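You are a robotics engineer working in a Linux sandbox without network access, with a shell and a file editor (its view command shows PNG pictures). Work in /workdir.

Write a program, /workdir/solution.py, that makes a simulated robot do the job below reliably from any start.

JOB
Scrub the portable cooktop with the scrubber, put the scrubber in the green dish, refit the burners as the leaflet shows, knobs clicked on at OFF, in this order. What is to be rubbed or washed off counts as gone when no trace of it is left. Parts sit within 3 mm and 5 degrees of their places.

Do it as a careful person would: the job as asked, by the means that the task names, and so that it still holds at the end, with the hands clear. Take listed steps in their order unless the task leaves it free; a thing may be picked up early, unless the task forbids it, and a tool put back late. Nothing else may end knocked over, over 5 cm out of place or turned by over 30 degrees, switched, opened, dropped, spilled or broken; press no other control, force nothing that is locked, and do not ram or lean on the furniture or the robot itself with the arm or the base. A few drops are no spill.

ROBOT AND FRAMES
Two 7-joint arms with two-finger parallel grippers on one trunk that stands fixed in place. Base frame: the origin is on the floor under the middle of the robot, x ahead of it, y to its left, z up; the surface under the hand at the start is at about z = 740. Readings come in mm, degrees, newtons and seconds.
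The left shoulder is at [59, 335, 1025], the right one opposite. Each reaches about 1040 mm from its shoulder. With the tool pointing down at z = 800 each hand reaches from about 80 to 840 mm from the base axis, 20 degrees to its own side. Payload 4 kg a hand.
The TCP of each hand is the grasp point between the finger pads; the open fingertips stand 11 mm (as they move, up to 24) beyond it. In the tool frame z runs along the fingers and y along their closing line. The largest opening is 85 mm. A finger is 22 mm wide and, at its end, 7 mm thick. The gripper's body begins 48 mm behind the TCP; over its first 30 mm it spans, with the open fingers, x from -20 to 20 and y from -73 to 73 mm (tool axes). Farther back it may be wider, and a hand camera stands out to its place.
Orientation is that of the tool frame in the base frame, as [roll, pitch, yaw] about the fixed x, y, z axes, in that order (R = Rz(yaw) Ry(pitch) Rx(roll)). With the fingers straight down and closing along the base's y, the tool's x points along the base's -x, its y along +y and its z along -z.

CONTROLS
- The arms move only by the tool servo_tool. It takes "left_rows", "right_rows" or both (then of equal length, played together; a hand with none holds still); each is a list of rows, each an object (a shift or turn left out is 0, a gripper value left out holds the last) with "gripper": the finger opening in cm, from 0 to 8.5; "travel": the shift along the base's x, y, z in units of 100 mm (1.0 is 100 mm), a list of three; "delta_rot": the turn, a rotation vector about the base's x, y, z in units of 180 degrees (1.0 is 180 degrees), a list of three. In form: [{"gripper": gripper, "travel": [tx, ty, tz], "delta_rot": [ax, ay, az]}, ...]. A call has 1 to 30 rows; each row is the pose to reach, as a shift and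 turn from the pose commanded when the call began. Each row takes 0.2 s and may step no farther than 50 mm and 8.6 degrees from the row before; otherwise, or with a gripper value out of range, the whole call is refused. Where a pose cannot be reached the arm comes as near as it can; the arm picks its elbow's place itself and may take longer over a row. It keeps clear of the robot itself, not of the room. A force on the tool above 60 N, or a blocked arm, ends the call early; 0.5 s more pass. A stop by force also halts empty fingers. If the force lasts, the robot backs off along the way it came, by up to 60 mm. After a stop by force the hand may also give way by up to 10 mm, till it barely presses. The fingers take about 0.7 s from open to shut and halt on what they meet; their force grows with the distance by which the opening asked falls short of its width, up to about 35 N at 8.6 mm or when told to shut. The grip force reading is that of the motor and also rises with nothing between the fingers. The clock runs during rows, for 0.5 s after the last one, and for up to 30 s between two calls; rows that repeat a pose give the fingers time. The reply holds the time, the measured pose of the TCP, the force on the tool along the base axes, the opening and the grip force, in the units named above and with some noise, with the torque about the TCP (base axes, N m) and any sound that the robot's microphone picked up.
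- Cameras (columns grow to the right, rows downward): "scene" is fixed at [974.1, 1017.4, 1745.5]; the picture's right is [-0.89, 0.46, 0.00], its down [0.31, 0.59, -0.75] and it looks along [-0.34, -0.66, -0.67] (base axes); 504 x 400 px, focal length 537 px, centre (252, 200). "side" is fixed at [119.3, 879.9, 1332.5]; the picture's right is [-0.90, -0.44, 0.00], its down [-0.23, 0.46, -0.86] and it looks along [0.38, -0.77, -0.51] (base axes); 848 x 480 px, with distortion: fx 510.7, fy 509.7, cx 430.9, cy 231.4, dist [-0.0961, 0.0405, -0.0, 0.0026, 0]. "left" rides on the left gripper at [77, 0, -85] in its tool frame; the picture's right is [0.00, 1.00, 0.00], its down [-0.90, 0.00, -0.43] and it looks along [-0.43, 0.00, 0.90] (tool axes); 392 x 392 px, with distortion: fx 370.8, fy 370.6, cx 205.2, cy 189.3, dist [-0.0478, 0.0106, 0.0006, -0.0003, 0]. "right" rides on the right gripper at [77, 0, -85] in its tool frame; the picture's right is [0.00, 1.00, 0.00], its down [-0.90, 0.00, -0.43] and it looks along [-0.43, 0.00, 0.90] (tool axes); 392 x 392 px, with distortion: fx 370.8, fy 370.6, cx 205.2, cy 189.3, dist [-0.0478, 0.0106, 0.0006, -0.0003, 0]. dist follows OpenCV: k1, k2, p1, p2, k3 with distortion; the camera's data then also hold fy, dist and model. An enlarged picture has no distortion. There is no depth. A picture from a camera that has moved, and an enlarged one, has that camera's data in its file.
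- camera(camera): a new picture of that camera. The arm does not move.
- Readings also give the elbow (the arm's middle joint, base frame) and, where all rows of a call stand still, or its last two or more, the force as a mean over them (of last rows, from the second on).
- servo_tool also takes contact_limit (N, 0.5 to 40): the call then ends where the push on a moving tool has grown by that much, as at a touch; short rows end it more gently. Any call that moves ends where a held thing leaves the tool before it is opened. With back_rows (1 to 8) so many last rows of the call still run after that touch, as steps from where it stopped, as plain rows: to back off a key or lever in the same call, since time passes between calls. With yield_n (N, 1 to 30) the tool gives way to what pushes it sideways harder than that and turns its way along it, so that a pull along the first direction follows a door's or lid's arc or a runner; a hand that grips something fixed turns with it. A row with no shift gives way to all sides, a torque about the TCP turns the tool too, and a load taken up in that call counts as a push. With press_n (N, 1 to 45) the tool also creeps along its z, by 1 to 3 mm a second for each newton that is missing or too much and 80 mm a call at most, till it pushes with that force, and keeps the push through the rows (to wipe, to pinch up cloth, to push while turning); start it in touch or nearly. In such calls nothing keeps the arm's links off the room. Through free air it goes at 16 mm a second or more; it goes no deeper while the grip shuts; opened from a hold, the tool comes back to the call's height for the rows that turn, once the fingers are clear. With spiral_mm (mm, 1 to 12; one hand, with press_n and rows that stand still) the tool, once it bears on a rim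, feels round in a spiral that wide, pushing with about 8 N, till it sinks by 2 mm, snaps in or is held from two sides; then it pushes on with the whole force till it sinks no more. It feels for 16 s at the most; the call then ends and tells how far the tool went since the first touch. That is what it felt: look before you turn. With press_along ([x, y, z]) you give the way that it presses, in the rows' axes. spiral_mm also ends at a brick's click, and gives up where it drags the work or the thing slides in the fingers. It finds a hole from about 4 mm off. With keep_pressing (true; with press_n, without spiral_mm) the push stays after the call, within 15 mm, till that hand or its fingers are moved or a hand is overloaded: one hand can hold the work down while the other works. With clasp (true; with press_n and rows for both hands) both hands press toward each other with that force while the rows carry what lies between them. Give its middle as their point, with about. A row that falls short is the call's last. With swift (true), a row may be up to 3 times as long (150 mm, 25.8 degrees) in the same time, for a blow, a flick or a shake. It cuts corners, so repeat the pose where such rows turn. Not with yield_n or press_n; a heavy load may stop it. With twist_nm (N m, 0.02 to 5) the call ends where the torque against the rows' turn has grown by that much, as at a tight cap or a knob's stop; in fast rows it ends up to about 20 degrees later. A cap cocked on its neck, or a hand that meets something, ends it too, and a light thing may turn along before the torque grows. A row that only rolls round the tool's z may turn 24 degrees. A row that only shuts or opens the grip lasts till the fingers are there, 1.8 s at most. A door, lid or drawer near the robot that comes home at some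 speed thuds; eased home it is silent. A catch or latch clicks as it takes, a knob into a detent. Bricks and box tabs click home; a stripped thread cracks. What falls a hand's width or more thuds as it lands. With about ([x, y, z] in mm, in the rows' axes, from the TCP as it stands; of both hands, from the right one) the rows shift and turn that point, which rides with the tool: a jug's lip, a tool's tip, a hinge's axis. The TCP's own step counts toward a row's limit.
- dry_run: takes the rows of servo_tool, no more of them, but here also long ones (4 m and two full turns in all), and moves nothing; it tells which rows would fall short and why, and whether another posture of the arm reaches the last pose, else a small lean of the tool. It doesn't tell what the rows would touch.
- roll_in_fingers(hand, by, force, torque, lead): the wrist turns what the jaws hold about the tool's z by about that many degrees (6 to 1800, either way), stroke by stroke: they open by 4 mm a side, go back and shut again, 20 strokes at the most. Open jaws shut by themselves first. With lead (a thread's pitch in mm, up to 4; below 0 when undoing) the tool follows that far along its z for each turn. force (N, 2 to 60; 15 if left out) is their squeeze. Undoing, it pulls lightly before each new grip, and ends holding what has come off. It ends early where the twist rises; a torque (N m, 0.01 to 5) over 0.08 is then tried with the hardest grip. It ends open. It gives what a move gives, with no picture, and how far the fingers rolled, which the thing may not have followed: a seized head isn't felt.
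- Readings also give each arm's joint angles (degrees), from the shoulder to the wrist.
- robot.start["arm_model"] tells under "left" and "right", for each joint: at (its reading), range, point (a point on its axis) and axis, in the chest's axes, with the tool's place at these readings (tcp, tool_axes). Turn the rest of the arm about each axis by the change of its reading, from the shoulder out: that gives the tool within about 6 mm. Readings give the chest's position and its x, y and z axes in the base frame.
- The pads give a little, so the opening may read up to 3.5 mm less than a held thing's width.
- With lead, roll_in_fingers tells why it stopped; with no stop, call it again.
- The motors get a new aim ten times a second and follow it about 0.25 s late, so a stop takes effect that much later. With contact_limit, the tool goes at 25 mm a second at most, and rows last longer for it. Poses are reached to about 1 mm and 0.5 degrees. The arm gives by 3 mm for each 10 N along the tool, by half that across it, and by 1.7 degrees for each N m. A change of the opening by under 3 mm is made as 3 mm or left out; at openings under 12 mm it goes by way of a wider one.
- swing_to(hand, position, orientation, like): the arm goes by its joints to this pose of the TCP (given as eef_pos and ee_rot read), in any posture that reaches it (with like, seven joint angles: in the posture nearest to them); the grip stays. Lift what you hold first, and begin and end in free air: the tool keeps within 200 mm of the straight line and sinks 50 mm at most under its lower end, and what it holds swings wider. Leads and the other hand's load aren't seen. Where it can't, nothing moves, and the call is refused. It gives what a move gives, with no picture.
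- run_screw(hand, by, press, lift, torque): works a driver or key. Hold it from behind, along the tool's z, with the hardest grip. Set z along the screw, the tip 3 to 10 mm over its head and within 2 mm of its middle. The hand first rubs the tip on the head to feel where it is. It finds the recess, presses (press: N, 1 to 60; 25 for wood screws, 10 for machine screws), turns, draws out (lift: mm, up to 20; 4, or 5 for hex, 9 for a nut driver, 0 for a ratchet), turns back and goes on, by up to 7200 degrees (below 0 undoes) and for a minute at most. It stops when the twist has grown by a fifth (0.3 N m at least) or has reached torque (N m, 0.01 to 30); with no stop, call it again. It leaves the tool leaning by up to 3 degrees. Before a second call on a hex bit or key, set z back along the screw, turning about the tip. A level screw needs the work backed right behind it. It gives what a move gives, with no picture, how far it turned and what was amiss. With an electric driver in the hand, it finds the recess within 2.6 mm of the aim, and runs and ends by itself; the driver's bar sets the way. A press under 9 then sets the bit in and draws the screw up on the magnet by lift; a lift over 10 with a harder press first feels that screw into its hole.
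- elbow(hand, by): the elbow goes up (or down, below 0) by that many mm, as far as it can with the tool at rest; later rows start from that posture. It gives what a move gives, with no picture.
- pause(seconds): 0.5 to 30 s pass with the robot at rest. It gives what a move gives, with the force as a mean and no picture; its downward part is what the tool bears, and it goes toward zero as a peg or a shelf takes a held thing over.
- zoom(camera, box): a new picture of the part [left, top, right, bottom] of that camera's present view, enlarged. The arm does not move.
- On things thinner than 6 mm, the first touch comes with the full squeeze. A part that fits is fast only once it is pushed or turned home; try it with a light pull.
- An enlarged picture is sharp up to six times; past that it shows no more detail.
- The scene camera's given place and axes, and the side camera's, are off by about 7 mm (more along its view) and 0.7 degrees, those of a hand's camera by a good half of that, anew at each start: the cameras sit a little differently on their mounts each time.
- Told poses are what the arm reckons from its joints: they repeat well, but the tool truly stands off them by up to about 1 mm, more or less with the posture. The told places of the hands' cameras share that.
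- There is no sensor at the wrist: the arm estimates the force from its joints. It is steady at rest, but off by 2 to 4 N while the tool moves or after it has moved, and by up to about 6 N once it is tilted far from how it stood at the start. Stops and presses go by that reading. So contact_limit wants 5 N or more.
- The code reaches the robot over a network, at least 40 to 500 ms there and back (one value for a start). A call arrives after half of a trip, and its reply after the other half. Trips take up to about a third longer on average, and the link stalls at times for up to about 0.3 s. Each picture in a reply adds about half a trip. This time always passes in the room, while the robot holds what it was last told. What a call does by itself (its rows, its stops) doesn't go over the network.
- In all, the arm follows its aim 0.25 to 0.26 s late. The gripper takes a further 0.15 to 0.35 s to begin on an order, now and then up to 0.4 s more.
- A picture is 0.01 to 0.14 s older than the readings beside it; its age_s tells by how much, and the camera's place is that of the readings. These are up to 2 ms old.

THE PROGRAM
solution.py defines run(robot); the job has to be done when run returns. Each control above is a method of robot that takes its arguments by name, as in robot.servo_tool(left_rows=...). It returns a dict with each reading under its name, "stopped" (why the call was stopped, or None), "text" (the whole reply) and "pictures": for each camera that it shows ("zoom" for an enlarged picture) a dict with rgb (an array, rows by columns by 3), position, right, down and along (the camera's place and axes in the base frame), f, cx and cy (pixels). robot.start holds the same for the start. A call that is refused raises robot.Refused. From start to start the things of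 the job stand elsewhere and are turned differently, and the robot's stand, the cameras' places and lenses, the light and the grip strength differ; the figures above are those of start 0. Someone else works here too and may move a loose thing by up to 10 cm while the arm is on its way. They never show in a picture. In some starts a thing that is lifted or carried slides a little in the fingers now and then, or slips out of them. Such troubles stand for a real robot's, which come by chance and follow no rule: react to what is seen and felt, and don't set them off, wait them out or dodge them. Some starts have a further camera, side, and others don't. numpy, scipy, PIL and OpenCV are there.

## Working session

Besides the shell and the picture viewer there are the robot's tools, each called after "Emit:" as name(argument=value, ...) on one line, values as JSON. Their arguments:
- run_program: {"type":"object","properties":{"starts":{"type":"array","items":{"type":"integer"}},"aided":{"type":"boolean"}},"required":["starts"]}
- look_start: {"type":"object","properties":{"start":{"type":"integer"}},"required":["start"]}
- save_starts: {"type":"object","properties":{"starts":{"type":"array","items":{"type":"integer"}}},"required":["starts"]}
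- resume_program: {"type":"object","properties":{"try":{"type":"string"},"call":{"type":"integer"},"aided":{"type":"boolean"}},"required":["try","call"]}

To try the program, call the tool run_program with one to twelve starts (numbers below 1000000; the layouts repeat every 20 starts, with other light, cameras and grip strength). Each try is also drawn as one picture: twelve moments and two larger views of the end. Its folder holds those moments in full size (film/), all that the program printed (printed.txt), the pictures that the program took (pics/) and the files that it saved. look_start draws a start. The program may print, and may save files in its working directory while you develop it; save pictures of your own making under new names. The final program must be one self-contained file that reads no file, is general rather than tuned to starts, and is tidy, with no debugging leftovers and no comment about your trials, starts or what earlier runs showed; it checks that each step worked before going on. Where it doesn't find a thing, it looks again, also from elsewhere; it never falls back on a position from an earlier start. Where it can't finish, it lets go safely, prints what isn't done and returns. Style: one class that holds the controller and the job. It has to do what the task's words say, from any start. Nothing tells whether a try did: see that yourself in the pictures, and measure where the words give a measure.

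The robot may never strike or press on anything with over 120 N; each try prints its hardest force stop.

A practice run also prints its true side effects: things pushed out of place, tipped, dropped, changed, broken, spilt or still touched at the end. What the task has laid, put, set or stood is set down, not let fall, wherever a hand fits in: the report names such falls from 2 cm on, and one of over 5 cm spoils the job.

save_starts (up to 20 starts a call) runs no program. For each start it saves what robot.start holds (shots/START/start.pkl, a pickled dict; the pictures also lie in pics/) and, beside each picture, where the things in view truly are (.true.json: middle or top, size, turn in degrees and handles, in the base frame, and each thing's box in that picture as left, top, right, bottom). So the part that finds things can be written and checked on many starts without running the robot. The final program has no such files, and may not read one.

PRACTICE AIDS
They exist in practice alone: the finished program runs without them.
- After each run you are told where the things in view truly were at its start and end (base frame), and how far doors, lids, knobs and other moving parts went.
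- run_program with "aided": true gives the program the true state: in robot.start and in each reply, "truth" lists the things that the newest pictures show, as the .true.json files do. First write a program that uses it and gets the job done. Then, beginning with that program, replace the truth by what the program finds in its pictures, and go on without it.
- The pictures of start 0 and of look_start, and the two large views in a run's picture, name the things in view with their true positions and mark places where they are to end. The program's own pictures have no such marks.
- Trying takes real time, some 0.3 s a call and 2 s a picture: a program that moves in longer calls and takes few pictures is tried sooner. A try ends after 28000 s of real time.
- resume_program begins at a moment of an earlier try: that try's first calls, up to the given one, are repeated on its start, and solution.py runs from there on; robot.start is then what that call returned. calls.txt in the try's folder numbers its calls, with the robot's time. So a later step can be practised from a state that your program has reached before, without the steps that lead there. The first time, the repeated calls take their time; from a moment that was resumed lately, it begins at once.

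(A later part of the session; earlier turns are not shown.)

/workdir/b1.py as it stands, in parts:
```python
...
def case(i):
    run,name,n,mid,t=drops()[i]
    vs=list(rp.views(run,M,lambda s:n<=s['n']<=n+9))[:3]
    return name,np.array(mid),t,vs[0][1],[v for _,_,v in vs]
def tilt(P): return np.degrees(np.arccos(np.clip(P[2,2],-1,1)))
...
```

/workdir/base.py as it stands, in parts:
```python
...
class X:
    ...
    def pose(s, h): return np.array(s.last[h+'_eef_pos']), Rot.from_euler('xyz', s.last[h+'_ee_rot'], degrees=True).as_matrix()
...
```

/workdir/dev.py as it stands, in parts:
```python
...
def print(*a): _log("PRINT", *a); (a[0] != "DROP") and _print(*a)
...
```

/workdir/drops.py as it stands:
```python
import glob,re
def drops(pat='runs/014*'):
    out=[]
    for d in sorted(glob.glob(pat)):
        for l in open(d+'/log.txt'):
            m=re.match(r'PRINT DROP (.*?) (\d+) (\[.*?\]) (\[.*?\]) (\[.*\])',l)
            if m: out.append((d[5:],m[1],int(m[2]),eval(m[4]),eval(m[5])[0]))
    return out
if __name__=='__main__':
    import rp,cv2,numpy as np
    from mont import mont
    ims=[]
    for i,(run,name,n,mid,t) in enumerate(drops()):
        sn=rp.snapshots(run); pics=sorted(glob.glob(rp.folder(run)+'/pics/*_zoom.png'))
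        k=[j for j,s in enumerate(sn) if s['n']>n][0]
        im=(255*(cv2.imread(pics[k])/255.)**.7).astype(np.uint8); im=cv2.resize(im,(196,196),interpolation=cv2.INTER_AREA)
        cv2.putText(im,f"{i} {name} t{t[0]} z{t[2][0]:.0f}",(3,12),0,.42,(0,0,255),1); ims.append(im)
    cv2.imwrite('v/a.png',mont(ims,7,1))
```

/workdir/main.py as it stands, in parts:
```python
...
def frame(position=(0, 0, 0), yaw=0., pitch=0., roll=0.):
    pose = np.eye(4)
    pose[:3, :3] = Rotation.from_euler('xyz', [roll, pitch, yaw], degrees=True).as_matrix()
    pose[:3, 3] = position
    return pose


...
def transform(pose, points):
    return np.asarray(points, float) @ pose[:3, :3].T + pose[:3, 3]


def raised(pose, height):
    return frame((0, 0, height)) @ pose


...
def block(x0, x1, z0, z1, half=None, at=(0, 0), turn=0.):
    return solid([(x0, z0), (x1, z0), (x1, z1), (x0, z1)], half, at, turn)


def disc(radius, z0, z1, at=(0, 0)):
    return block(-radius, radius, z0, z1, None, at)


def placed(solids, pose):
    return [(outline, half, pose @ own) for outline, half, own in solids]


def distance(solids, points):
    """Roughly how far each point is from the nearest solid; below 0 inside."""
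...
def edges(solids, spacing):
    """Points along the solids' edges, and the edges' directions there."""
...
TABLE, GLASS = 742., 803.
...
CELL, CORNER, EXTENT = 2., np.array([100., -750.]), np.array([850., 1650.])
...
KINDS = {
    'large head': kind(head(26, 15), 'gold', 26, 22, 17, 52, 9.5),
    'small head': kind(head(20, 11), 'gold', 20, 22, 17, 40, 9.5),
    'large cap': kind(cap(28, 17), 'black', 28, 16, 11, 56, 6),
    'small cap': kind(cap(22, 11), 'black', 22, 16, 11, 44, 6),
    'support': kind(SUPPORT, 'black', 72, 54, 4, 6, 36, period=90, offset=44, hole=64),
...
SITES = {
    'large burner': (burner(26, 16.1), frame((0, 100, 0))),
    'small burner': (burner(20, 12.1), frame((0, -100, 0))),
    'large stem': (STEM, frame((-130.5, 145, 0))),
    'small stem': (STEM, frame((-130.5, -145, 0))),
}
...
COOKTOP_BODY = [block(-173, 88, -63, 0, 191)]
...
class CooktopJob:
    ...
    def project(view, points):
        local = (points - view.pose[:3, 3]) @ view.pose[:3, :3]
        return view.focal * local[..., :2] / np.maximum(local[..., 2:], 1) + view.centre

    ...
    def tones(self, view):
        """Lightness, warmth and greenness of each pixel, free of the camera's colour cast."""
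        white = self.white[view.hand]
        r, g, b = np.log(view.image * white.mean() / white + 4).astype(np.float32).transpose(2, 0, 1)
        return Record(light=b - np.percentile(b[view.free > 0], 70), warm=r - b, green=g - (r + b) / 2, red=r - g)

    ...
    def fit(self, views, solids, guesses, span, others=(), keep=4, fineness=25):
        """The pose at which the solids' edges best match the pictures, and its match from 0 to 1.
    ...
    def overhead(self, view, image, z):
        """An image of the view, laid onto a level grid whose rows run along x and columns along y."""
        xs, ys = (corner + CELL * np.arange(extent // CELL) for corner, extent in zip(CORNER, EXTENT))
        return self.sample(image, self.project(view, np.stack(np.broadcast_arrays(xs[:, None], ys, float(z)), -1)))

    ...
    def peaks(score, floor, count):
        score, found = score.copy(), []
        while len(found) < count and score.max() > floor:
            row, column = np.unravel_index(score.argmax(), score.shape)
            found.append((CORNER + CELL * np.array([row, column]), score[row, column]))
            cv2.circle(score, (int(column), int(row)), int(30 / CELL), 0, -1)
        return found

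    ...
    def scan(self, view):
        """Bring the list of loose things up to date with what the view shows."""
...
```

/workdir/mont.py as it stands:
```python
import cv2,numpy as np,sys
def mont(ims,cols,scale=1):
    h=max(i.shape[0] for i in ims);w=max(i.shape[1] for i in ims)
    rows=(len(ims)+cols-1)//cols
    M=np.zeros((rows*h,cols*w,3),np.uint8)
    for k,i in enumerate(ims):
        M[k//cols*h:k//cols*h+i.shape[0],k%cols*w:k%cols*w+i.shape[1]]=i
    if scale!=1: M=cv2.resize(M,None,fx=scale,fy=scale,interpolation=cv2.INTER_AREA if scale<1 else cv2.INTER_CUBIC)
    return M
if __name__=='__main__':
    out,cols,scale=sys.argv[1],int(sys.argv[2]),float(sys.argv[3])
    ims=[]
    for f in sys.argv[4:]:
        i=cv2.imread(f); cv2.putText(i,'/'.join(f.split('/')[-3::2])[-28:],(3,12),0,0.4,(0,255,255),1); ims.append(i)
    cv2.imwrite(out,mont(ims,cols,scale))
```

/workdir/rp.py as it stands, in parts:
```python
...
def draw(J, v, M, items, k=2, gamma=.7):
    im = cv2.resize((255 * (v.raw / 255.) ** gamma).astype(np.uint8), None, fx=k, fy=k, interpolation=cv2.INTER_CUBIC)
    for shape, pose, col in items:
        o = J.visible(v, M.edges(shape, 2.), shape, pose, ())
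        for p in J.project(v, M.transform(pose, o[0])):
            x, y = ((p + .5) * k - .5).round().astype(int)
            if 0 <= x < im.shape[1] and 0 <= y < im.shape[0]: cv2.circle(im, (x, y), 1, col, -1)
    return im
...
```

```bash
cd /workdir && python drops.py && python - <<'E'
from drops import drops
for i,d in enumerate(drops()): print(i,d[0][-8:],d[1],d[2],[round(x) for x in d[3]],d[4])
E
```

```text
0 start110 small head 57 [511, -48, 820] (0, -51.0, [809.0, 831.0])
1 start110 large cap 89 [459, 243, 811] (0, -89.0, [803.0, 819.0])
2 start110 small cap 112 [526, -154, 754] (158, 84.0, [738.0, 770.0])
3 start110 knob 135 [460, 130, 817] (131, 130.0, [793.0, 840.0])
4 start110 knob 156 [522, 352, 758] (0, -149.0, [744.0, 771.0])
5 start110 scrubber 179 [557, -219, 763] (113, 104.0, [731.0, 795.0])
6 start110 support 202 [620, 232, 807] (41, -81.0, [721.0, 894.0])
7 start110 support 225 [484, -165, 811] (40, -119.0, [729.0, 893.0])
8 start111 large head 69 [413, 250, 814] (0, -90.0, [803.0, 825.0])
9 start111 large cap 90 [437, 307, 811] (0, -90.0, [803.0, 818.0])
10 start111 small cap 113 [406, 147, 811] (0, -5.0, [803.0, 818.0])
11 start111 knob 140 [558, 343, 817] (0, -118.0, [803.0, 830.0])
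12 start111 knob 161 [485, 238, 827] (17, 31.0, [808.0, 847.0])
13 start111 scrubber 184 [430, 2, 825] (0, -2.0, [803.0, 848.0])
14 start111 support 207 [386, 225, 838] (6, -93.0, [800.0, 876.0])
15 start111 support 228 [498, 206, 842] (10, -105.0, [798.0, 887.0])
16 start113 large head 73 [480, 18, 814] (0, -82.0, [803.0, 825.0])
17 start113 large cap 94 [409, 137, 817] (0, -3.0, [809.0, 825.0])
18 start113 small cap 117 [425, -174, 811] (0, -17.0, [803.0, 818.0])
19 start113 knob 143 [472, 62, 823] (0, 83.0, [809.0, 837.0])
20 start113 knob 164 [392, 81, 821] (16, -33.0, [801.0, 842.0])
21 start113 scrubber 188 [368, -144, 825] (0, 2.0, [803.0, 848.0])
22 start113 support 211 [311, 212, 806] (33, -97.0, [729.0, 882.0])
23 start115 small head 63 [433, -191, 820] (0, -90.0, [809.0, 831.0])
24 start115 large head 86 [347, 82, 814] (0, -82.0, [803.0, 825.0])
25 start115 large cap 107 [337, 252, 770] (66, -77.0, [736.0, 804.0])
26 start115 small cap 130 [446, -312, 752] (180, 13.0, [744.0, 759.0])
27 start115 knob 153 [441, 118, 822] (19, 52.0, [801.0, 843.0])
28 start115 knob 174 [343, 201, 758] (180, 95.0, [744.0, 771.0])
29 start115 scrubber 197 [301, -55, 825] (0, -89.0, [803.0, 848.0])
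30 start115 support 218 [402, -262, 814] (44, -96.0, [741.0, 886.0])
31 start115 support 253 [301, -114, 852] (20, -79.0, [800.0, 905.0])
32 start118 small head 64 [354, -116, 814] (0, -85.0, [803.0, 825.0])
33 start118 large head 87 [408, 65, 820] (0, -90.0, [809.0, 831.0])
34 start118 large cap 108 [408, 150, 811] (0, -99.0, [803.0, 819.0])
35 start118 small cap 131 [507, -83, 811] (0, -98.0, [803.0, 819.0])
36 start118 knob 154 [352, -10, 817] (0, 78.0, [803.0, 830.0])
37 start118 scrubber 188 [402, -168, 831] (0, -66.0, [809.0, 854.0])
38 start118 support 209 [337, -104, 833] (3, -92.0, [802.0, 864.0])
39 start118 support 232 [398, 196, 807] (35, -104.0, [738.0, 875.0])
```

View /workdir/v/a.png

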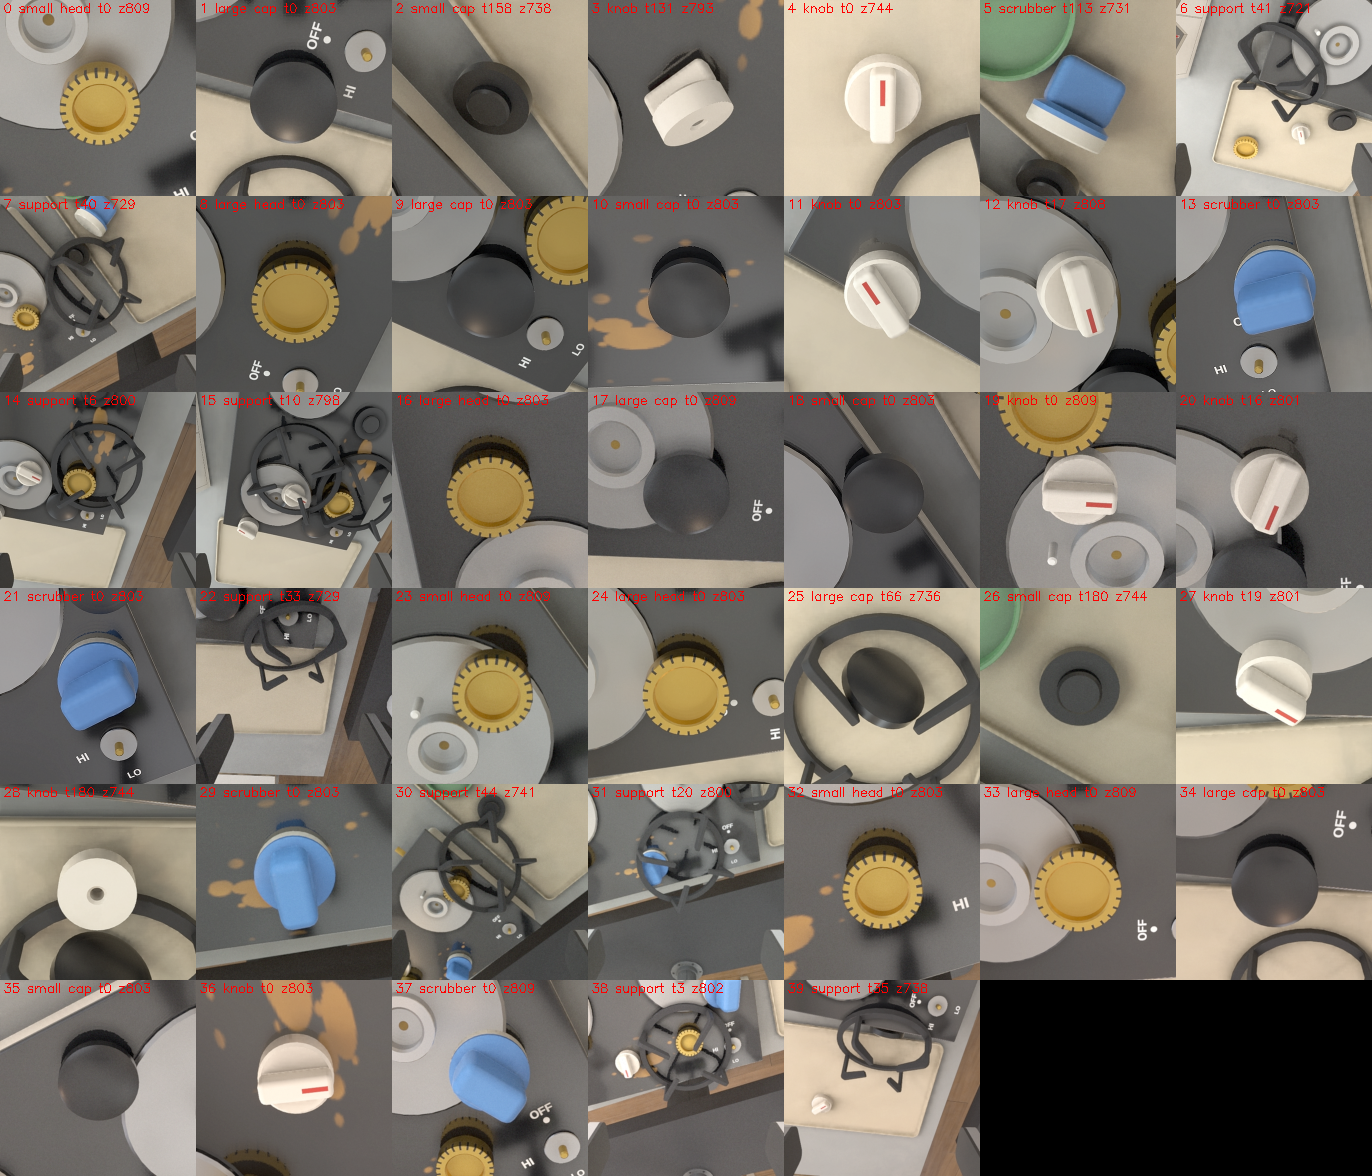

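```bash
cd /workdir && cat > b2.py <<'E'
import main as M, rp, cv2, numpy as np, sys
from main import *
from mont import mont
from drops import drops
from b1 import case
ims=[]
for i in map(int,sys.argv[1:]):
    name,mid,t,J,vs=case(i); v=vs[0]
    im=(255*(v.raw/255.)**.7).astype(np.uint8)
    p=J.project(v,mid[None])[0]; cv2.circle(im,(int(p[0]),int(p[1])),2,(0,0,255),-1)
    cv2.putText(im,f"{i} {name}",(3,12),0,.42,(0,0,255),1); ims.append(im)
cv2.imwrite('v/a.png',mont(ims,4,.9))
E
python b2.py 1 2 9 10 17 18 25 34 35 14 38 31
```

```text
(no output)
```

View /workdir/v/a.png

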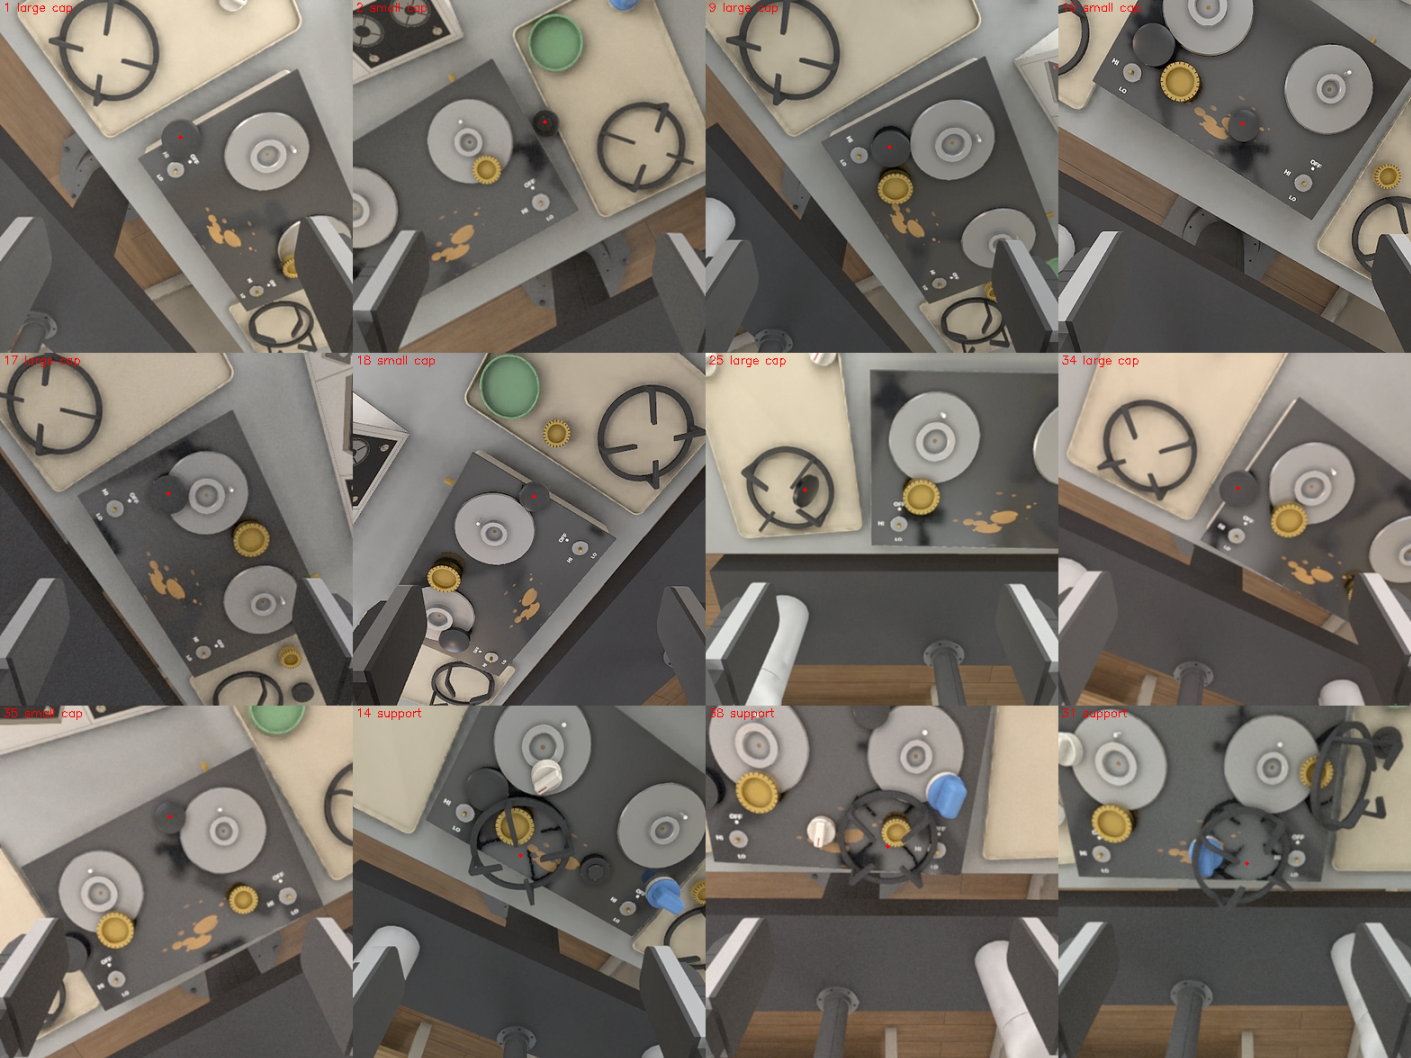

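```bash
cd /workdir && grep -l "held thing left" runs/*/log.txt | while read f; do echo "== $f"; grep -B3 "held thing left" $f | grep '^#' | sed -E 's/ q \[[-0-9, ]*\]//; s/play<//' | cut -c1-210 | tail -3; done
```

```text
== runs/012_start105/log.txt
#102 zoom look<look_down<stains [0, 0, 392, 392]
#103 169.7 travel<line_up r 14 [575.6, -156.8, 933.5] [179.9, -0.2, 16.1] F [-0.2, 1.0, -2.8] w 0.0 ['heard: thud', 'stopped in row 11 (right hand): the held thing left the tool; the commanded pose is now the m
== runs/012_start106/log.txt
#272 420.8 jaws<take l 1 [586.8, 478.6, 784.7] [-180.0, 0.0, -20.3] F [0.3, -0.8, 0.5] w 11.9 
#273 422.1 move<take l 3 [587.5, 478.7, 805.7] [-179.9, 0.0, -20.3] F [0.7, 0.0, -0.5] w 11.9 
#274 424.2 travel<line_up l 20 [546.6, 362.5, 914.9] [-179.8, 0.1, -52.5] F [1.4, 0.2, 1.5] w 0.0 ['heard: thud', 'stopped in row 8 (left hand): the held thing left the tool; the commanded pose is now the measu
== runs/012_start107/log.txt
#200 308.4 jaws<take r 1 [544.0, -264.2, 772.9] [-179.8, 0.0, 14.8] F [-2.0, 2.4, 0.4] w 43.6 
#201 309.5 move<take r 3 [543.6, -264.4, 793.2] [-179.8, 0.0, 14.8] F [1.7, 3.8, -1.7] w 43.6 
#202 311.6 travel<line_up r 11 [536.3, -144.0, 901.8] [179.8, -0.2, 17.1] F [0.0, 2.6, -1.2] w 0.0 ['heard: thud', 'stopped in row 7 (right hand): the held thing left the tool; the commanded pose is now the mea
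== runs/013_start119/log.txt
#100 204.6 move<take r 8 [445.9, -272.9, 776.3] [-179.9, -0.1, 14.9] F [-0.1, -0.3, 0.9] w 62.3 
#101 206.2 jaws<take r 1 [446.1, -272.9, 776.5] [-179.9, -0.1, 15.3] F [-0.1, -0.1, 0.6] w 39.6 
#102 207.8 move<take r 3 [445.6, -273.2, 796.4] [-179.9, -0.1, 15.3] F [-1.4, -1.0, 2.1] w 0.0 ['stopped in row 3 (right hand): the held thing left the tool; the commanded pose is now the measured one']
== runs/013_start124/log.txt
#196 318.4 jaws<take l 1 [406.2, 470.5, 804.6] [-179.7, 0.2, 44.8] F [-1.1, 1.0, 1.7] w 6.0 
#197 319.6 move<take l 3 [406.9, 470.4, 824.6] [-179.7, 0.0, 44.8] F [-2.0, 0.8, -1.6] w 6.0 
#198 320.9 travel<line_up l 11 [415.2, 452.4, 933.9] [-180.0, -0.4, 45.4] F [-0.9, 0.7, 0.2] w 0.0 ['stopped in row 4 (left hand): the held thing left the tool; the commanded pose is now the measured one']
== runs/014_start113/log.txt
#228 372.6 jaws<take r 1 [349.7, -294.9, 804.2] [180.0, -0.1, 41.8] F [-1.9, -0.7, 2.5] w 5.9 
#229 373.8 move<take r 3 [350.1, -294.7, 824.9] [-180.0, -0.3, 41.9] F [-0.3, 0.2, -3.7] w 5.9 
#230 375.3 travel<run r 10 [352.1, -236.4, 934.0] [179.8, 0.0, 41.9] F [0.5, -1.1, 0.0] w 0.0 ['stopped in row 5 (right hand): the held thing left the tool; the commanded pose is now the measured one']
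== runs/015_start125/log.txt
#116 238.6 move<take l 8 [493.7, 490.6, 774.4] [180.0, 0.0, 15.2] F [-1.4, 0.3, 0.8] w 74.4 
#117 240.7 jaws<take l 1 [493.9, 490.5, 774.9] [-180.0, 0.0, 14.8] F [-0.7, 0.1, 0.3] w 51.5 
#118 242.5 move<take l 3 [493.6, 490.5, 794.1] [-180.0, 0.0, 14.9] F [-1.2, -0.9, -0.1] w 40.3 ['stopped in row 3 (left hand): the held thing left the tool; the commanded pose is now the measured one']
```

```bash
cd /workdir && cat > b3.py <<'E'
import main as M, rp, cv2, numpy as np, sys
from main import *
from drops import drops
from b1 import case
for i in range(40):
    name,mid,t,J,vs=case(i); v=vs[0]
    J.loose=[]; J.scan(v)
    c=[(x.name,round(float(x.score),2),round(norm(x.pose[:2,3]-mid[:2]),1)) for x in J.loose if norm(x.pose[:2,3]-mid[:2])<30]
    print(i,name,t[0],t[2][0],c,flush=True)
E
OMP_NUM_THREADS=1 python b3.py
```

```text
0 small head 0 809.0 [('small head', 0.87, np.float64(0.9))]
1 large cap 0 803.0 []
2 small cap 158 738.0 []
3 knob 131 793.0 []
4 knob 0 744.0 [('knob', 0.75, np.float64(0.3))]
5 scrubber 113 731.0 []
6 support 41 721.0 []
7 support 40 729.0 []
8 large head 0 803.0 [('large head', 0.76, np.float64(0.5))]
9 large cap 0 803.0 []
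10 small cap 0 803.0 []
11 knob 0 803.0 [('knob', 0.86, np.float64(0.6))]
12 knob 17 808.0 [('knob', 0.74, np.float64(2.3))]
13 scrubber 0 803.0 [('scrubber', 0.84, np.float64(0.8))]
14 support 6 800.0 []
15 support 10 798.0 []
16 large head 0 803.0 [('large head', 0.9, np.float64(0.6))]
17 large cap 0 809.0 []
18 small cap 0 803.0 []
19 knob 0 809.0 [('knob', 0.85, np.float64(0.1))]
20 knob 16 801.0 [('knob', 0.73, np.float64(1.6))]
21 scrubber 0 803.0 [('scrubber', 0.78, np.float64(1.3))]
22 support 33 729.0 []
23 small head 0 809.0 [('small head', 0.81, np.float64(3.1))]
24 large head 0 803.0 [('large head', 0.74, np.float64(1.2))]
25 large cap 66 736.0 []
26 small cap 180 744.0 [('small cap', 0.92, np.float64(0.8))]
27 knob 19 801.0 [('knob', 0.68, np.float64(5.2))]
28 knob 180 744.0 []
29 scrubber 0 803.0 [('scrubber', 0.61, np.float64(1.7))]
30 support 44 741.0 []
31 support 20 800.0 []
32 small head 0 803.0 [('small head', 0.79, np.float64(0.3))]
33 large head 0 809.0 [('large head', 0.87, np.float64(1.1))]
34 large cap 0 803.0 []
35 small cap 0 803.0 []
36 knob 0 803.0 [('knob', 0.79, np.float64(0.2))]
37 scrubber 0 809.0 [('scrubber', 0.63, np.float64(2.1))]
38 support 3 802.0 [('small head', 0.64, np.float64(20.6))]
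39 support 35 738.0 []
```

```bash
cd /workdir && cat > b4.py <<'E'
import main as M, rp, cv2, numpy as np, sys, pickle, os
from main import *
from drops import drops
from b1 import case
from mont import mont
def ramp(value, low, high): return np.clip((value - low) / (high - low), 0, 1)
def colours(self, view):
    t = self.tones(view)
    return {'gold': ramp(t.warm, .5, .8) * ramp(t.green, .1, .2), 'blue': ramp(t.warm, -.3, -.6),
               'green': ramp(t.green, .12, .22) * ramp(t.warm, .5, .3), 'white': ramp(t.light, -.6, .9) * 2.5,
               'black': ramp(t.light, -.4, -.8) * ramp(abs(t.warm), .5, .3)}
def circ(grid, radius, floor=.02):
    a, b = np.gradient(cv2.GaussianBlur(grid, (0, 0), .7))
    e = a*a+b*b+floor**2
    size = int(radius / CELL) + 2
    x, y = np.mgrid[-size:size + 1, -size:size + 1].astype(np.float32) * CELL
    r = np.hypot(x, y) + 1e-6
    w = np.clip(1 - abs(r - radius) / CELL, 0, 1); w = w / w.sum() / r**2
    return cv2.filter2D((a*a-b*b)/e, -1, (x*x-y*y)*w) + cv2.filter2D(2*a*b/e, -1, 2*x*y*w)
ims=[]
for i in map(int,sys.argv[1:]):
    name,mid,t,J,vs=case(i); v=vs[0]; sort=KINDS[name]
    level=mid[2]
    light=J.overhead(v,J.tones(v).light,level); col=J.overhead(v,colours(J,v)[sort.colour].astype(np.float32),level)
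    c=((mid[:2]-CORNER)/CELL).astype(int); sl=np.s_[max(0,c[0]-70):c[0]+70,c[1]-70:c[1]+70]
    r=sort.radius
    blob=cv2.GaussianBlur(col,(0,0),r/2/CELL)-cv2.GaussianBlur(col,(0,0),r*1.2/CELL)
    for g in ((light+2)/3,col/col.max(),circ(light,r),blob*2):
        im=cv2.resize(cv2.cvtColor((np.clip(g[sl],0,1)*255).astype(np.uint8),cv2.COLOR_GRAY2BGR),(168,168)); 
        cv2.putText(im,f"{i} {g[c[0]-2:c[0]+3,c[1]-2:c[1]+3].max():.2f}",(3,12),0,.42,(0,0,255),1); ims.append(im)
cv2.imwrite('v/a.png',mont(ims,8,1))
E
python b4.py 1 2 9 10 17 18 25 34 35 14 38 31 6 22
```

```text
(no output)
```

View /workdir/v/a.png

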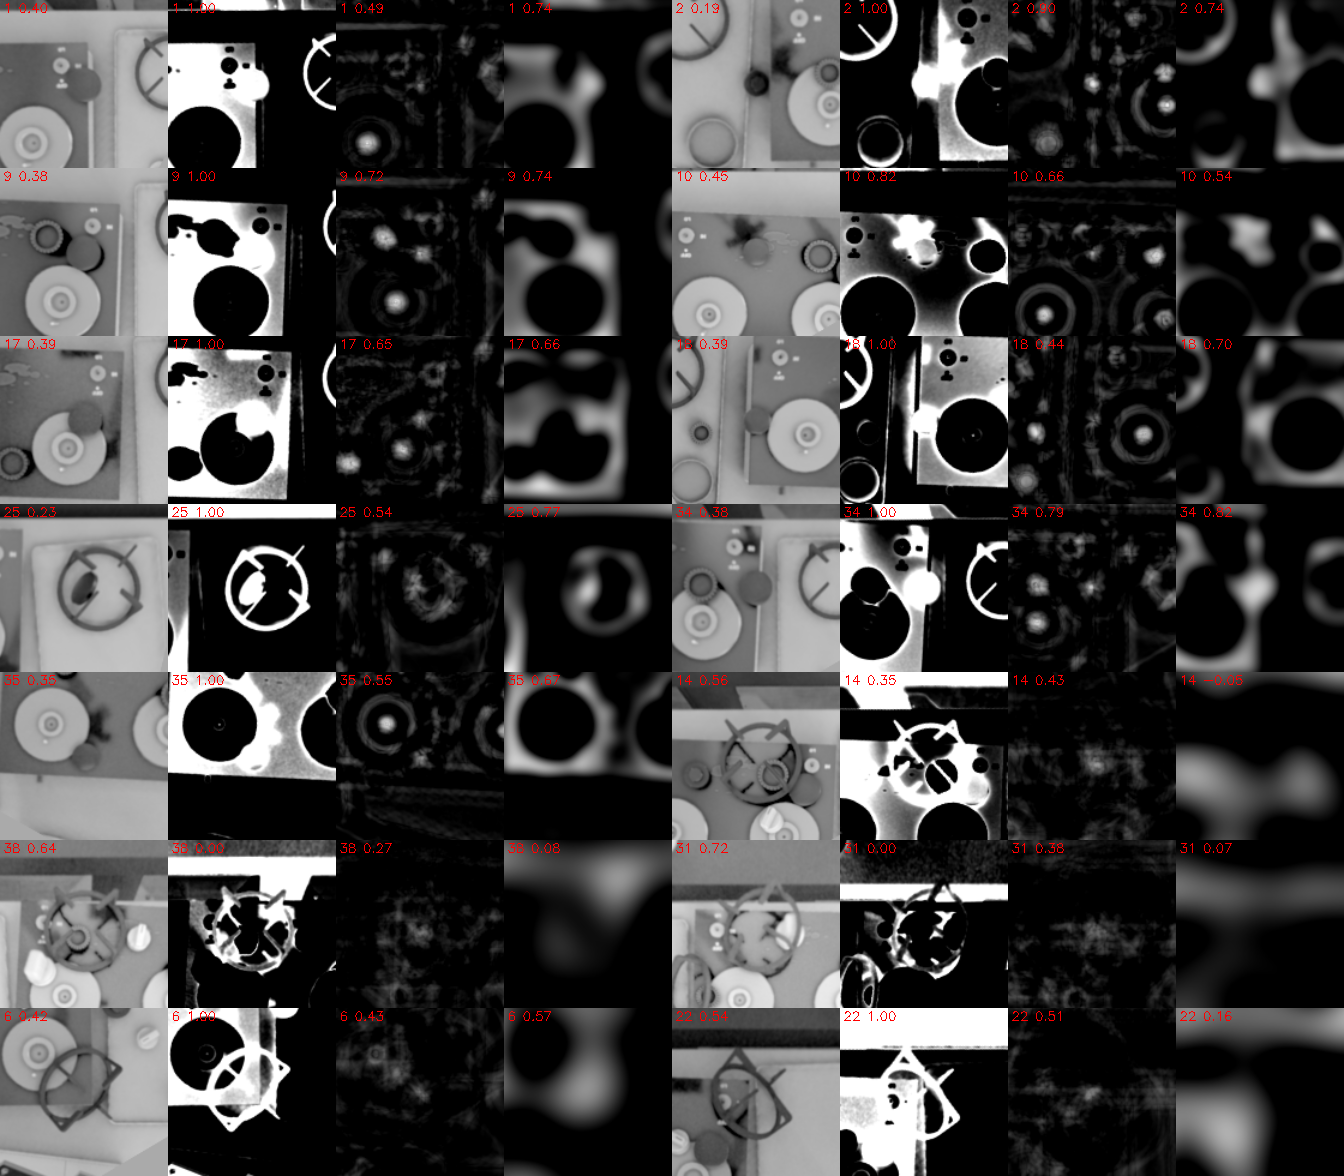

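```bash
cd /workdir && cat > b5.py <<'E'
import main as M, rp, cv2, numpy as np, sys, pickle, os, re
from main import *
from drops import drops
from b1 import case
from b4 import colours, circ
def lostat(i):
    run,name,n,mid,t=drops()[i]
    for l in open('runs/'+run+'/log.txt'):
        m=re.match(r'PRINT DROP (.*?) (\d+) (\[.*?\]) ',l)
        if m and int(m[2])==n: return np.array(eval(m[3]))
def suspects(self, view, name, last, known):
    sort=KINDS[name]; out=[]
    body = placed(COOKTOP_BODY, self.cooktop)
    for level in (TABLE,GLASS):
        light,colour=(self.overhead(view,im.astype(np.float32),level+sort.waist) for im in (self.tones(view).light,colours(self,view)[sort.colour]))
        blob=cv2.GaussianBlur(colour,(0,0),sort.radius/2/CELL)-cv2.GaussianBlur(colour,(0,0),sort.radius*1.2/CELL)
        score=circ(light,sort.radius)+2*blob*(not sort.hole)
        seen=self.overhead(view,view.free,level+sort.waist)
        score*=cv2.erode(seen,np.ones((9,9)))
        for xy,s in self.peaks(score,.2,30):
            if abs(distance(body,np.array([[*xy,GLASS-30]]))[0])>sort.radius*.5 and (distance(body,np.array([[*xy,GLASS-30]]))[0]<0)!=(level==GLASS): continue
            if any(norm(xy-k)<20 for k in known) and not sort.hole: continue
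            out.append((s-norm(xy-last[:2])/300,s,xy,level))
    return sorted(out,key=lambda o:-o[0])
if __name__=='__main__':
  D=drops()
  for i in range(40):
    name,mid,t,J,vs=case(i); v=vs[0]; last=lostat(i)
    known=[x.pose[:2,3] for x in J.loose]+[np.array(d[3][:2]) for d in D[:i] if d[0]==D[i][0] and d[1]!='support']+[(J.cooktop@p)[:2,3] for _,p in SITES.values()]
    out=suspects(J,v,name,last,known)
    hit=[k for k,o in enumerate(out) if norm(o[2]-mid[:2])<KINDS[name].radius*.55]
    print(i,name,t[0],'moved',round(norm(last[:2]-mid[:2])),'rank',hit[:2],[(round(float(o[1]),2),round(norm(o[2]-mid[:2])),int(o[3])) for o in out[:4]],flush=True)
E
sed -i 's/^ims=\[\]$/ims=[]/; s/^for i in map(int,sys.argv\[1:\]):/for i in map(int,sys.argv[1:] if __name__=="__main__" else []):/; s/^cv2.imwrite/if ims: cv2.imwrite/' b4.py; OMP_NUM_THREADS=1 python b5.py
```

```text
0 small head 0 moved 6 rank [0] [(1.81, 1, 803), (0.34, 42, 803), (0.35, 122, 803), (0.36, 126, 803)]
1 large cap 0 moved 3 rank [0] [(1.22, 1, 803), (1.31, 156, 803), (0.75, 40, 803), (0.78, 92, 803)]
2 small cap 158 moved 14 rank [0] [(1.63, 0, 742), (1.05, 58, 803), (0.98, 105, 803), (0.62, 31, 803)]
3 knob 131 moved 68 rank [0] [(2.23, 4, 803), (1.03, 178, 742), (0.79, 95, 803), (0.7, 64, 803)]
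4 knob 0 moved 96 rank [0] [(1.35, 0, 742), (0.9, 56, 742), (0.82, 151, 803), (0.84, 186, 803)]
5 scrubber 113 moved 99 rank [0] [(0.91, 9, 742), (0.45, 127, 803), (0.39, 22, 742), (0.39, 128, 803)]
6 support 41 moved 28 rank [2, 3] [(0.84, 108, 742), (0.44, 52, 803), (0.43, 3, 803), (0.4, 10, 742)]
7 support 40 moved 30 rank [1, 4] [(0.84, 147, 742), (0.42, 26, 742), (0.33, 40, 803), (0.31, 42, 742)]
8 large head 0 moved 7 rank [0] [(1.86, 6, 803), (0.38, 26, 803), (0.35, 85, 803), (0.3, 86, 803)]
9 large cap 0 moved 13 rank [0] [(1.44, 1, 803), (0.81, 31, 803), (1.2, 146, 803), (0.62, 29, 803)]
10 small cap 0 moved 2 rank [0] [(1.19, 2, 803), (1.28, 46, 803), (1.23, 193, 803), (1.24, 217, 803)]
11 knob 0 moved 13 rank [0] [(2.14, 2, 803), (1.45, 269, 742), (0.7, 55, 803), (1.38, 303, 742)]
12 knob 17 moved 17 rank [0] [(1.99, 3, 803), (1.65, 148, 742), (0.68, 66, 803), (0.71, 65, 803)]
13 scrubber 0 moved 11 rank [0] [(2.08, 2, 803), (0.35, 29, 803), (0.25, 34, 803), (0.31, 82, 742)]
14 support 6 moved 17 rank [0, 1] [(0.7, 9, 803), (0.61, 25, 742), (0.29, 17, 742), (0.68, 138, 742)]
15 support 10 moved 14 rank [1, 2] [(0.78, 75, 742), (0.58, 10, 803), (0.49, 13, 742), (0.74, 110, 803)]
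16 large head 0 moved 43 rank [0] [(2.0, 0, 803), (0.94, 231, 742), (0.42, 154, 803), (0.37, 134, 803)]
17 large cap 0 moved 24 rank [0] [(1.3, 5, 803), (1.05, 137, 803), (0.91, 112, 803), (0.72, 37, 803)]
18 small cap 0 moved 9 rank [0] [(1.12, 1, 803), (0.99, 158, 803), (0.68, 85, 803), (0.78, 119, 803)]
19 knob 0 moved 2 rank [0] [(2.29, 0, 803), (1.23, 60, 803), (1.23, 92, 803), (0.88, 44, 803)]
20 knob 16 moved 13 rank [0] [(2.36, 2, 803), (1.15, 97, 803), (1.67, 291, 742), (1.2, 179, 742)]
21 scrubber 0 moved 29 rank [0] [(2.09, 3, 803), (0.32, 24, 742), (0.37, 103, 742), (0.43, 137, 803)]
22 support 33 moved 38 rank [0, 1] [(0.51, 5, 803), (0.43, 24, 742), (0.34, 12, 742), (0.32, 53, 803)]
23 small head 0 moved 8 rank [0] [(1.81, 5, 803), (0.3, 42, 803), (0.29, 41, 803), (0.5, 126, 803)]
24 large head 0 moved 20 rank [0] [(1.82, 4, 803), (0.3, 28, 803), (0.58, 141, 803), (0.3, 29, 803)]
25 large cap 66 moved 137 rank [1] [(1.47, 203, 803), (1.22, 9, 742), (0.67, 139, 803), (0.83, 208, 742)]
26 small cap 180 moved 69 rank [0] [(2.08, 2, 742), (1.07, 161, 803), (0.7, 101, 803), (1.04, 238, 742)]
27 knob 19 moved 18 rank [0] [(1.9, 1, 803), (0.95, 49, 803), (0.78, 49, 803), (0.87, 98, 803)]
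28 knob 180 moved 46 rank [0] [(2.26, 8, 742), (1.05, 73, 742), (0.89, 122, 803), (0.97, 119, 742)]
29 scrubber 0 moved 9 rank [0] [(1.87, 3, 803), (0.97, 47, 742), (0.5, 27, 803), (0.35, 29, 803)]
30 support 44 moved 37 rank [1, 2] [(0.86, 128, 742), (0.35, 21, 742), (0.32, 11, 803), (0.26, 60, 742)]
31 support 20 moved 21 rank [0, 1] [(0.6, 13, 742), (0.55, 8, 803), (0.85, 117, 742), (0.38, 27, 803)]
32 small head 0 moved 26 rank [0] [(1.92, 2, 803), (0.41, 67, 803), (0.45, 55, 803), (0.42, 82, 742)]
33 large head 0 moved 5 rank [0] [(1.85, 6, 803), (0.54, 168, 742), (0.41, 132, 803), (0.52, 182, 742)]
34 large cap 0 moved 1 rank [0] [(1.61, 3, 803), (1.26, 22, 742), (1.02, 123, 803), (0.9, 112, 742)]
35 small cap 0 moved 17 rank [0] [(1.22, 3, 803), (1.16, 123, 803), (0.81, 64, 803), (1.04, 145, 742)]
36 knob 0 moved 9 rank [0] [(2.92, 0, 803), (1.66, 89, 803), (1.56, 139, 803), (1.97, 303, 742)]
37 scrubber 0 moved 7 rank [0] [(1.94, 2, 803), (0.45, 32, 803), (0.59, 119, 803), (0.29, 105, 803)]
38 support 3 moved 4 rank [0, 1] [(0.58, 6, 803), (0.53, 17, 742), (0.35, 49, 803), (0.5, 115, 742)]
39 support 35 moved 68 rank [1, 2] [(0.93, 166, 742), (0.66, 26, 742), (0.43, 30, 803), (0.34, 115, 803)]
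```

```bash
cd /workdir && cat > b6.py <<'E'
import main as M, rp, cv2, numpy as np, sys, time, pickle
from main import *
from mont import mont
from drops import drops
from b1 import case, tilt
from b5 import suspects, lostat
from b4 import colours
def examine(J,views,name,xy):
    sort=KINDS[name]; r=sort.radius/2
    ground=placed(COOKTOP_BODY,J.cooktop)+[block(0,2000,0,TABLE,2000)]
    corners=edges(sort.shape,10.)[0]; middle=frame((0,0,-sort.waist))
    def rests(pose,slack): return -slack<distance(ground,transform(pose,corners)).min()<r+10
    spins=range(0,min(sort.period,180),15)
    body=sort.shape if sort.hole else [part for part in sort.shape if not part[1]]
    turns=[frame(yaw=yaw,pitch=t)@frame(yaw=s)@middle for t in ((0,15,30,45,180) if sort.hole else range(0,181,20)) for yaw in np.arange(0,360,360/(1+int(18*np.sin(np.radians(t))))) for s in (spins if sort.hole else [0])]
    guesses=[frame((*xy,level-transform(T,corners)[:,2].min()))@T for T in turns for level in (TABLE,GLASS+3)]
    guesses=[g for g in guesses if rests(g,r)]
    others=placed(COOKTOP_BODY,raised(J.cooktop,-3))
    f=J.fit(views,body,guesses,(r,r,r,5,5,0),others,keep=12,fineness=8.5)
    flip=inv(middle)@frame(roll=180)@middle
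    guesses=[f.pose@F@frame(yaw=a) for F in (np.eye(4),flip) for a in spins]
    guesses=[g for g in guesses if rests(g,12)] or guesses
    g=J.fit(views,sort.shape,guesses,(3,3,3,5,5,7*(len(spins)>1)),others,keep=6,fineness=10)
    return f,g
if __name__=='__main__':
    ims=[]
    for i in ([int(a) for a in sys.argv[2:]] or range(len(drops()))):
        name,mid,t,J,vs=case(i); t0=time.time()
        xy=[o[2] for o in suspects(J,vs[0],name,lostat(i),[]) if norm(o[2]-mid[:2])<KINDS[name].radius*.55][0]
        f,g=examine(J,vs[1:],name,xy)
        c=transform(g.pose,(0,0,KINDS[name].height/2))
        print(i,name,'tilt',t[0],round(tilt(f.pose)),round(tilt(g.pose)),'err',round(norm(c-mid),1),'match',round(f.match,2),round(g.match,2),round(time.time()-t0,1),'' if norm(c-mid)<3 and abs(t[0]-tilt(g.pose))<6 else '<<<<',flush=True)
        ims+=[rp.draw(J,v,M,[(KINDS[name].shape,g.pose,(0,255,0))],k=1) for v in vs[1:]]
    cv2.imwrite(sys.argv[1],mont(ims,4,.85))
E
export OMP_NUM_THREADS=1; python b6.py v/a.png $(seq 0 2 39) > /tmp/o1 & python b6.py v/b.png $(seq 1 2 39) > /tmp/o2; wait; sort -n /tmp/o1 /tmp/o2
```

```text
0 small head tilt 0 0 0 err 0.6 match 0.8 0.8 11.1 
1 large cap tilt 0 0 0 err 0.5 match 0.72 0.72 6.9 
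2 small cap tilt 158 21 21 err 3.8 match 0.65 0.7 9.7 <<<<
3 knob tilt 131 131 131 err 0.8 match 0.71 0.66 21.5 
4 knob tilt 0 0 0 err 0.3 match 0.74 0.58 21.1 
5 scrubber tilt 113 109 113 err 0.9 match 0.53 0.67 23.3 
6 support tilt 41 42 41 err 1.1 match 0.47 0.69 66.6 
7 support tilt 40 42 40 err 0.6 match 0.43 0.55 64.9 
8 large head tilt 0 0 0 err 0.9 match 0.81 0.81 12.4 
9 large cap tilt 0 0 1 err 0.9 match 0.58 0.6 7.0 
10 small cap tilt 0 0 0 err 1.5 match 0.74 0.74 6.4 
11 knob tilt 0 0 1 err 1.4 match 0.73 0.59 19.1 
12 knob tilt 17 16 15 err 0.8 match 0.69 0.54 19.1 
13 scrubber tilt 0 1 1 err 1.6 match 0.85 0.63 14.8 
14 support tilt 6 174 7 err 0.4 match 0.57 0.62 51.1 
15 support tilt 10 174 10 err 0.6 match 0.47 0.59 50.0 
16 large head tilt 0 0 0 err 0.8 match 0.76 0.77 10.7 
17 large cap tilt 0 0 0 err 0.5 match 0.64 0.68 6.3 
18 small cap tilt 0 0 0 err 0.4 match 0.7 0.7 6.1 
19 knob tilt 0 1 1 err 1.0 match 0.68 0.66 18.0 
20 knob tilt 16 15 15 err 1.0 match 0.66 0.54 18.0 
21 scrubber tilt 0 1 0 err 0.9 match 0.82 0.62 14.1 
22 support tilt 33 33 33 err 0.7 match 0.49 0.61 54.3 
23 small head tilt 0 0 0 err 1.0 match 0.81 0.81 10.3 
24 large head tilt 0 0 0 err 1.0 match 0.82 0.82 10.2 
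25 large cap tilt 66 61 64 err 1.3 match 0.37 0.61 6.1 
26 small cap tilt 180 180 180 err 1.1 match 0.7 0.7 6.0 
27 knob tilt 19 18 18 err 0.6 match 0.63 0.66 17.4 
28 knob tilt 180 179 180 err 0.9 match 0.75 0.73 17.2 
29 scrubber tilt 0 1 2 err 1.6 match 0.75 0.59 13.7 
30 support tilt 44 44 44 err 1.2 match 0.38 0.56 51.2 
31 support tilt 20 17 19 err 0.9 match 0.39 0.52 48.1 
32 small head tilt 0 0 0 err 1.0 match 0.79 0.8 9.6 
33 large head tilt 0 0 0 err 0.3 match 0.78 0.79 10.3 
34 large cap tilt 0 0 0 err 0.8 match 0.73 0.74 6.2 
35 small cap tilt 0 0 0 err 0.7 match 0.72 0.73 5.9 
36 knob tilt 0 0 1 err 0.5 match 0.71 0.68 18.0 
37 scrubber tilt 0 2 2 err 1.1 match 0.76 0.58 17.0 
38 support tilt 3 3 3 err 0.8 match 0.43 0.58 48.8 
39 support tilt 35 33 35 err 0.5 match 0.4 0.63 54.9 
```

```bash
cd /workdir && cat > b7.py <<'E'
import main as M, rp, cv2, numpy as np, sys, time, pickle
from main import *
from mont import mont
from b1 import case, tilt
from b5 import suspects, lostat
from b6 import examine
name,mid,t,J,vs=case(2); sort=KINDS[name]
f,g=examine(J,vs[1:],name,mid[:2])
others=placed(COOKTOP_BODY,raised(J.cooktop,-3))
middle=frame((0,0,-9.75)); flip=inv(middle)@frame(roll=180)@middle
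ims=[]
for F in (np.eye(4),flip):
    h=J.fit(vs[1:],sort.shape,[f.pose@F],(3,3,3,5,5,0),others,keep=6,fineness=10)
    print(tilt(h.pose),h.match,(h.weight-.35).sum(),len(h.weight),h.pose[:3,3])
    ims+=[rp.draw(J,v,M,[(sort.shape,h.pose,(0,255,0))],k=1,gamma=.55) for v in vs[1:]]
cv2.imwrite('v/a.png',mont(ims,4,.9))
E
python b7.py
```

```text
21.304515050560227 0.6998504437319358 64.37248164667619 184 [ 525.29442062 -158.03594189  742.92336888]
158.5080707661431 0.5453159818852915 55.079106891652216 282 [ 525.56290959 -150.91207149  761.06986157]
```

View /workdir/v/a.png

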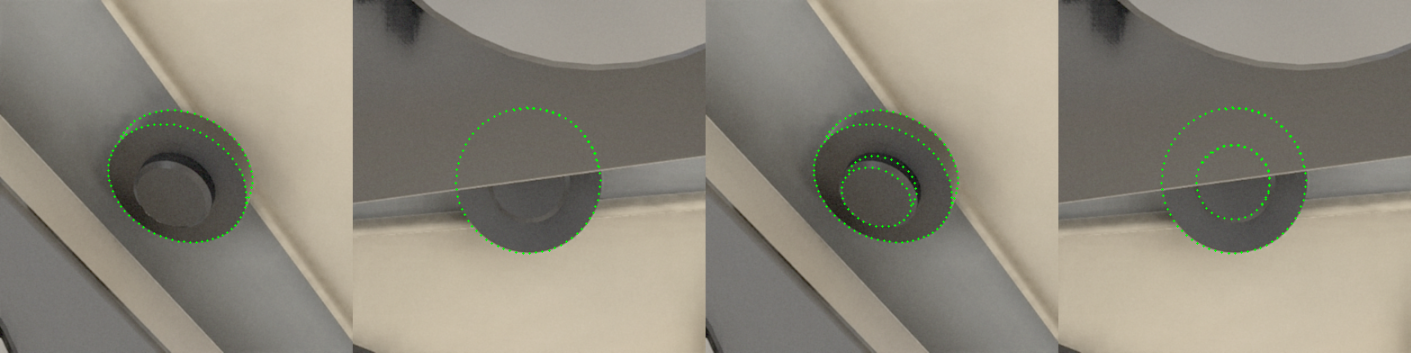

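```bash
cd /workdir && cat > b7.py <<'E'
import main as M, rp, cv2, numpy as np, sys, time, pickle
from main import *
from mont import mont
from b1 import case, tilt
from b6 import examine
name,mid,t,J,vs=case(26); sort=KINDS[name]
f,g=examine(J,vs[1:],name,mid[:2]); print(g.pose.round(2))
ims=[rp.draw(J,v,M,[(sort.shape,g.pose,(0,255,0))],k=2,gamma=.5)[200:600,200:600] for v in vs[1:]]
for r in (10.5,11,11.5,12,12.5):
  print(r,[ (z,round(float(J.fit(vs[1:],[disc(22,6,13.5),disc(r,z,6)],[g.pose],(1,1,1,2,2,0)).match),3)) for z in (-1,0,1,2)])
name,mid,t,J,vs=case(25); sort=KINDS[name]
f,g=examine(J,vs[1:],name,mid[:2])
ims+=[rp.draw(J,v,M,[(sort.shape,g.pose,(0,255,0))],k=2,gamma=.5)[200:600,200:600] for v in vs[1:]]
cv2.imwrite('v/a.png',mont(ims,4,.9))
E
python b7.py
```

```text
[[  -1.      0.      0.    445.83]
 [   0.      1.     -0.   -312.19]
 [  -0.     -0.     -1.    758.89]
 [   0.      0.      0.      1.  ]]
10.5 [(-1, 0.659), (0, 0.673), (1, 0.673), (2, 0.658)]
11 [(-1, 0.693), (0, 0.697), (1, 0.679), (2, 0.651)]
11.5 [(-1, 0.636), (0, 0.612), (1, 0.6), (2, 0.619)]
12 [(-1, 0.633), (0, 0.649), (1, 0.667), (2, 0.687)]
12.5 [(-1, 0.638), (0, 0.673), (1, 0.703), (2, 0.699)]
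```

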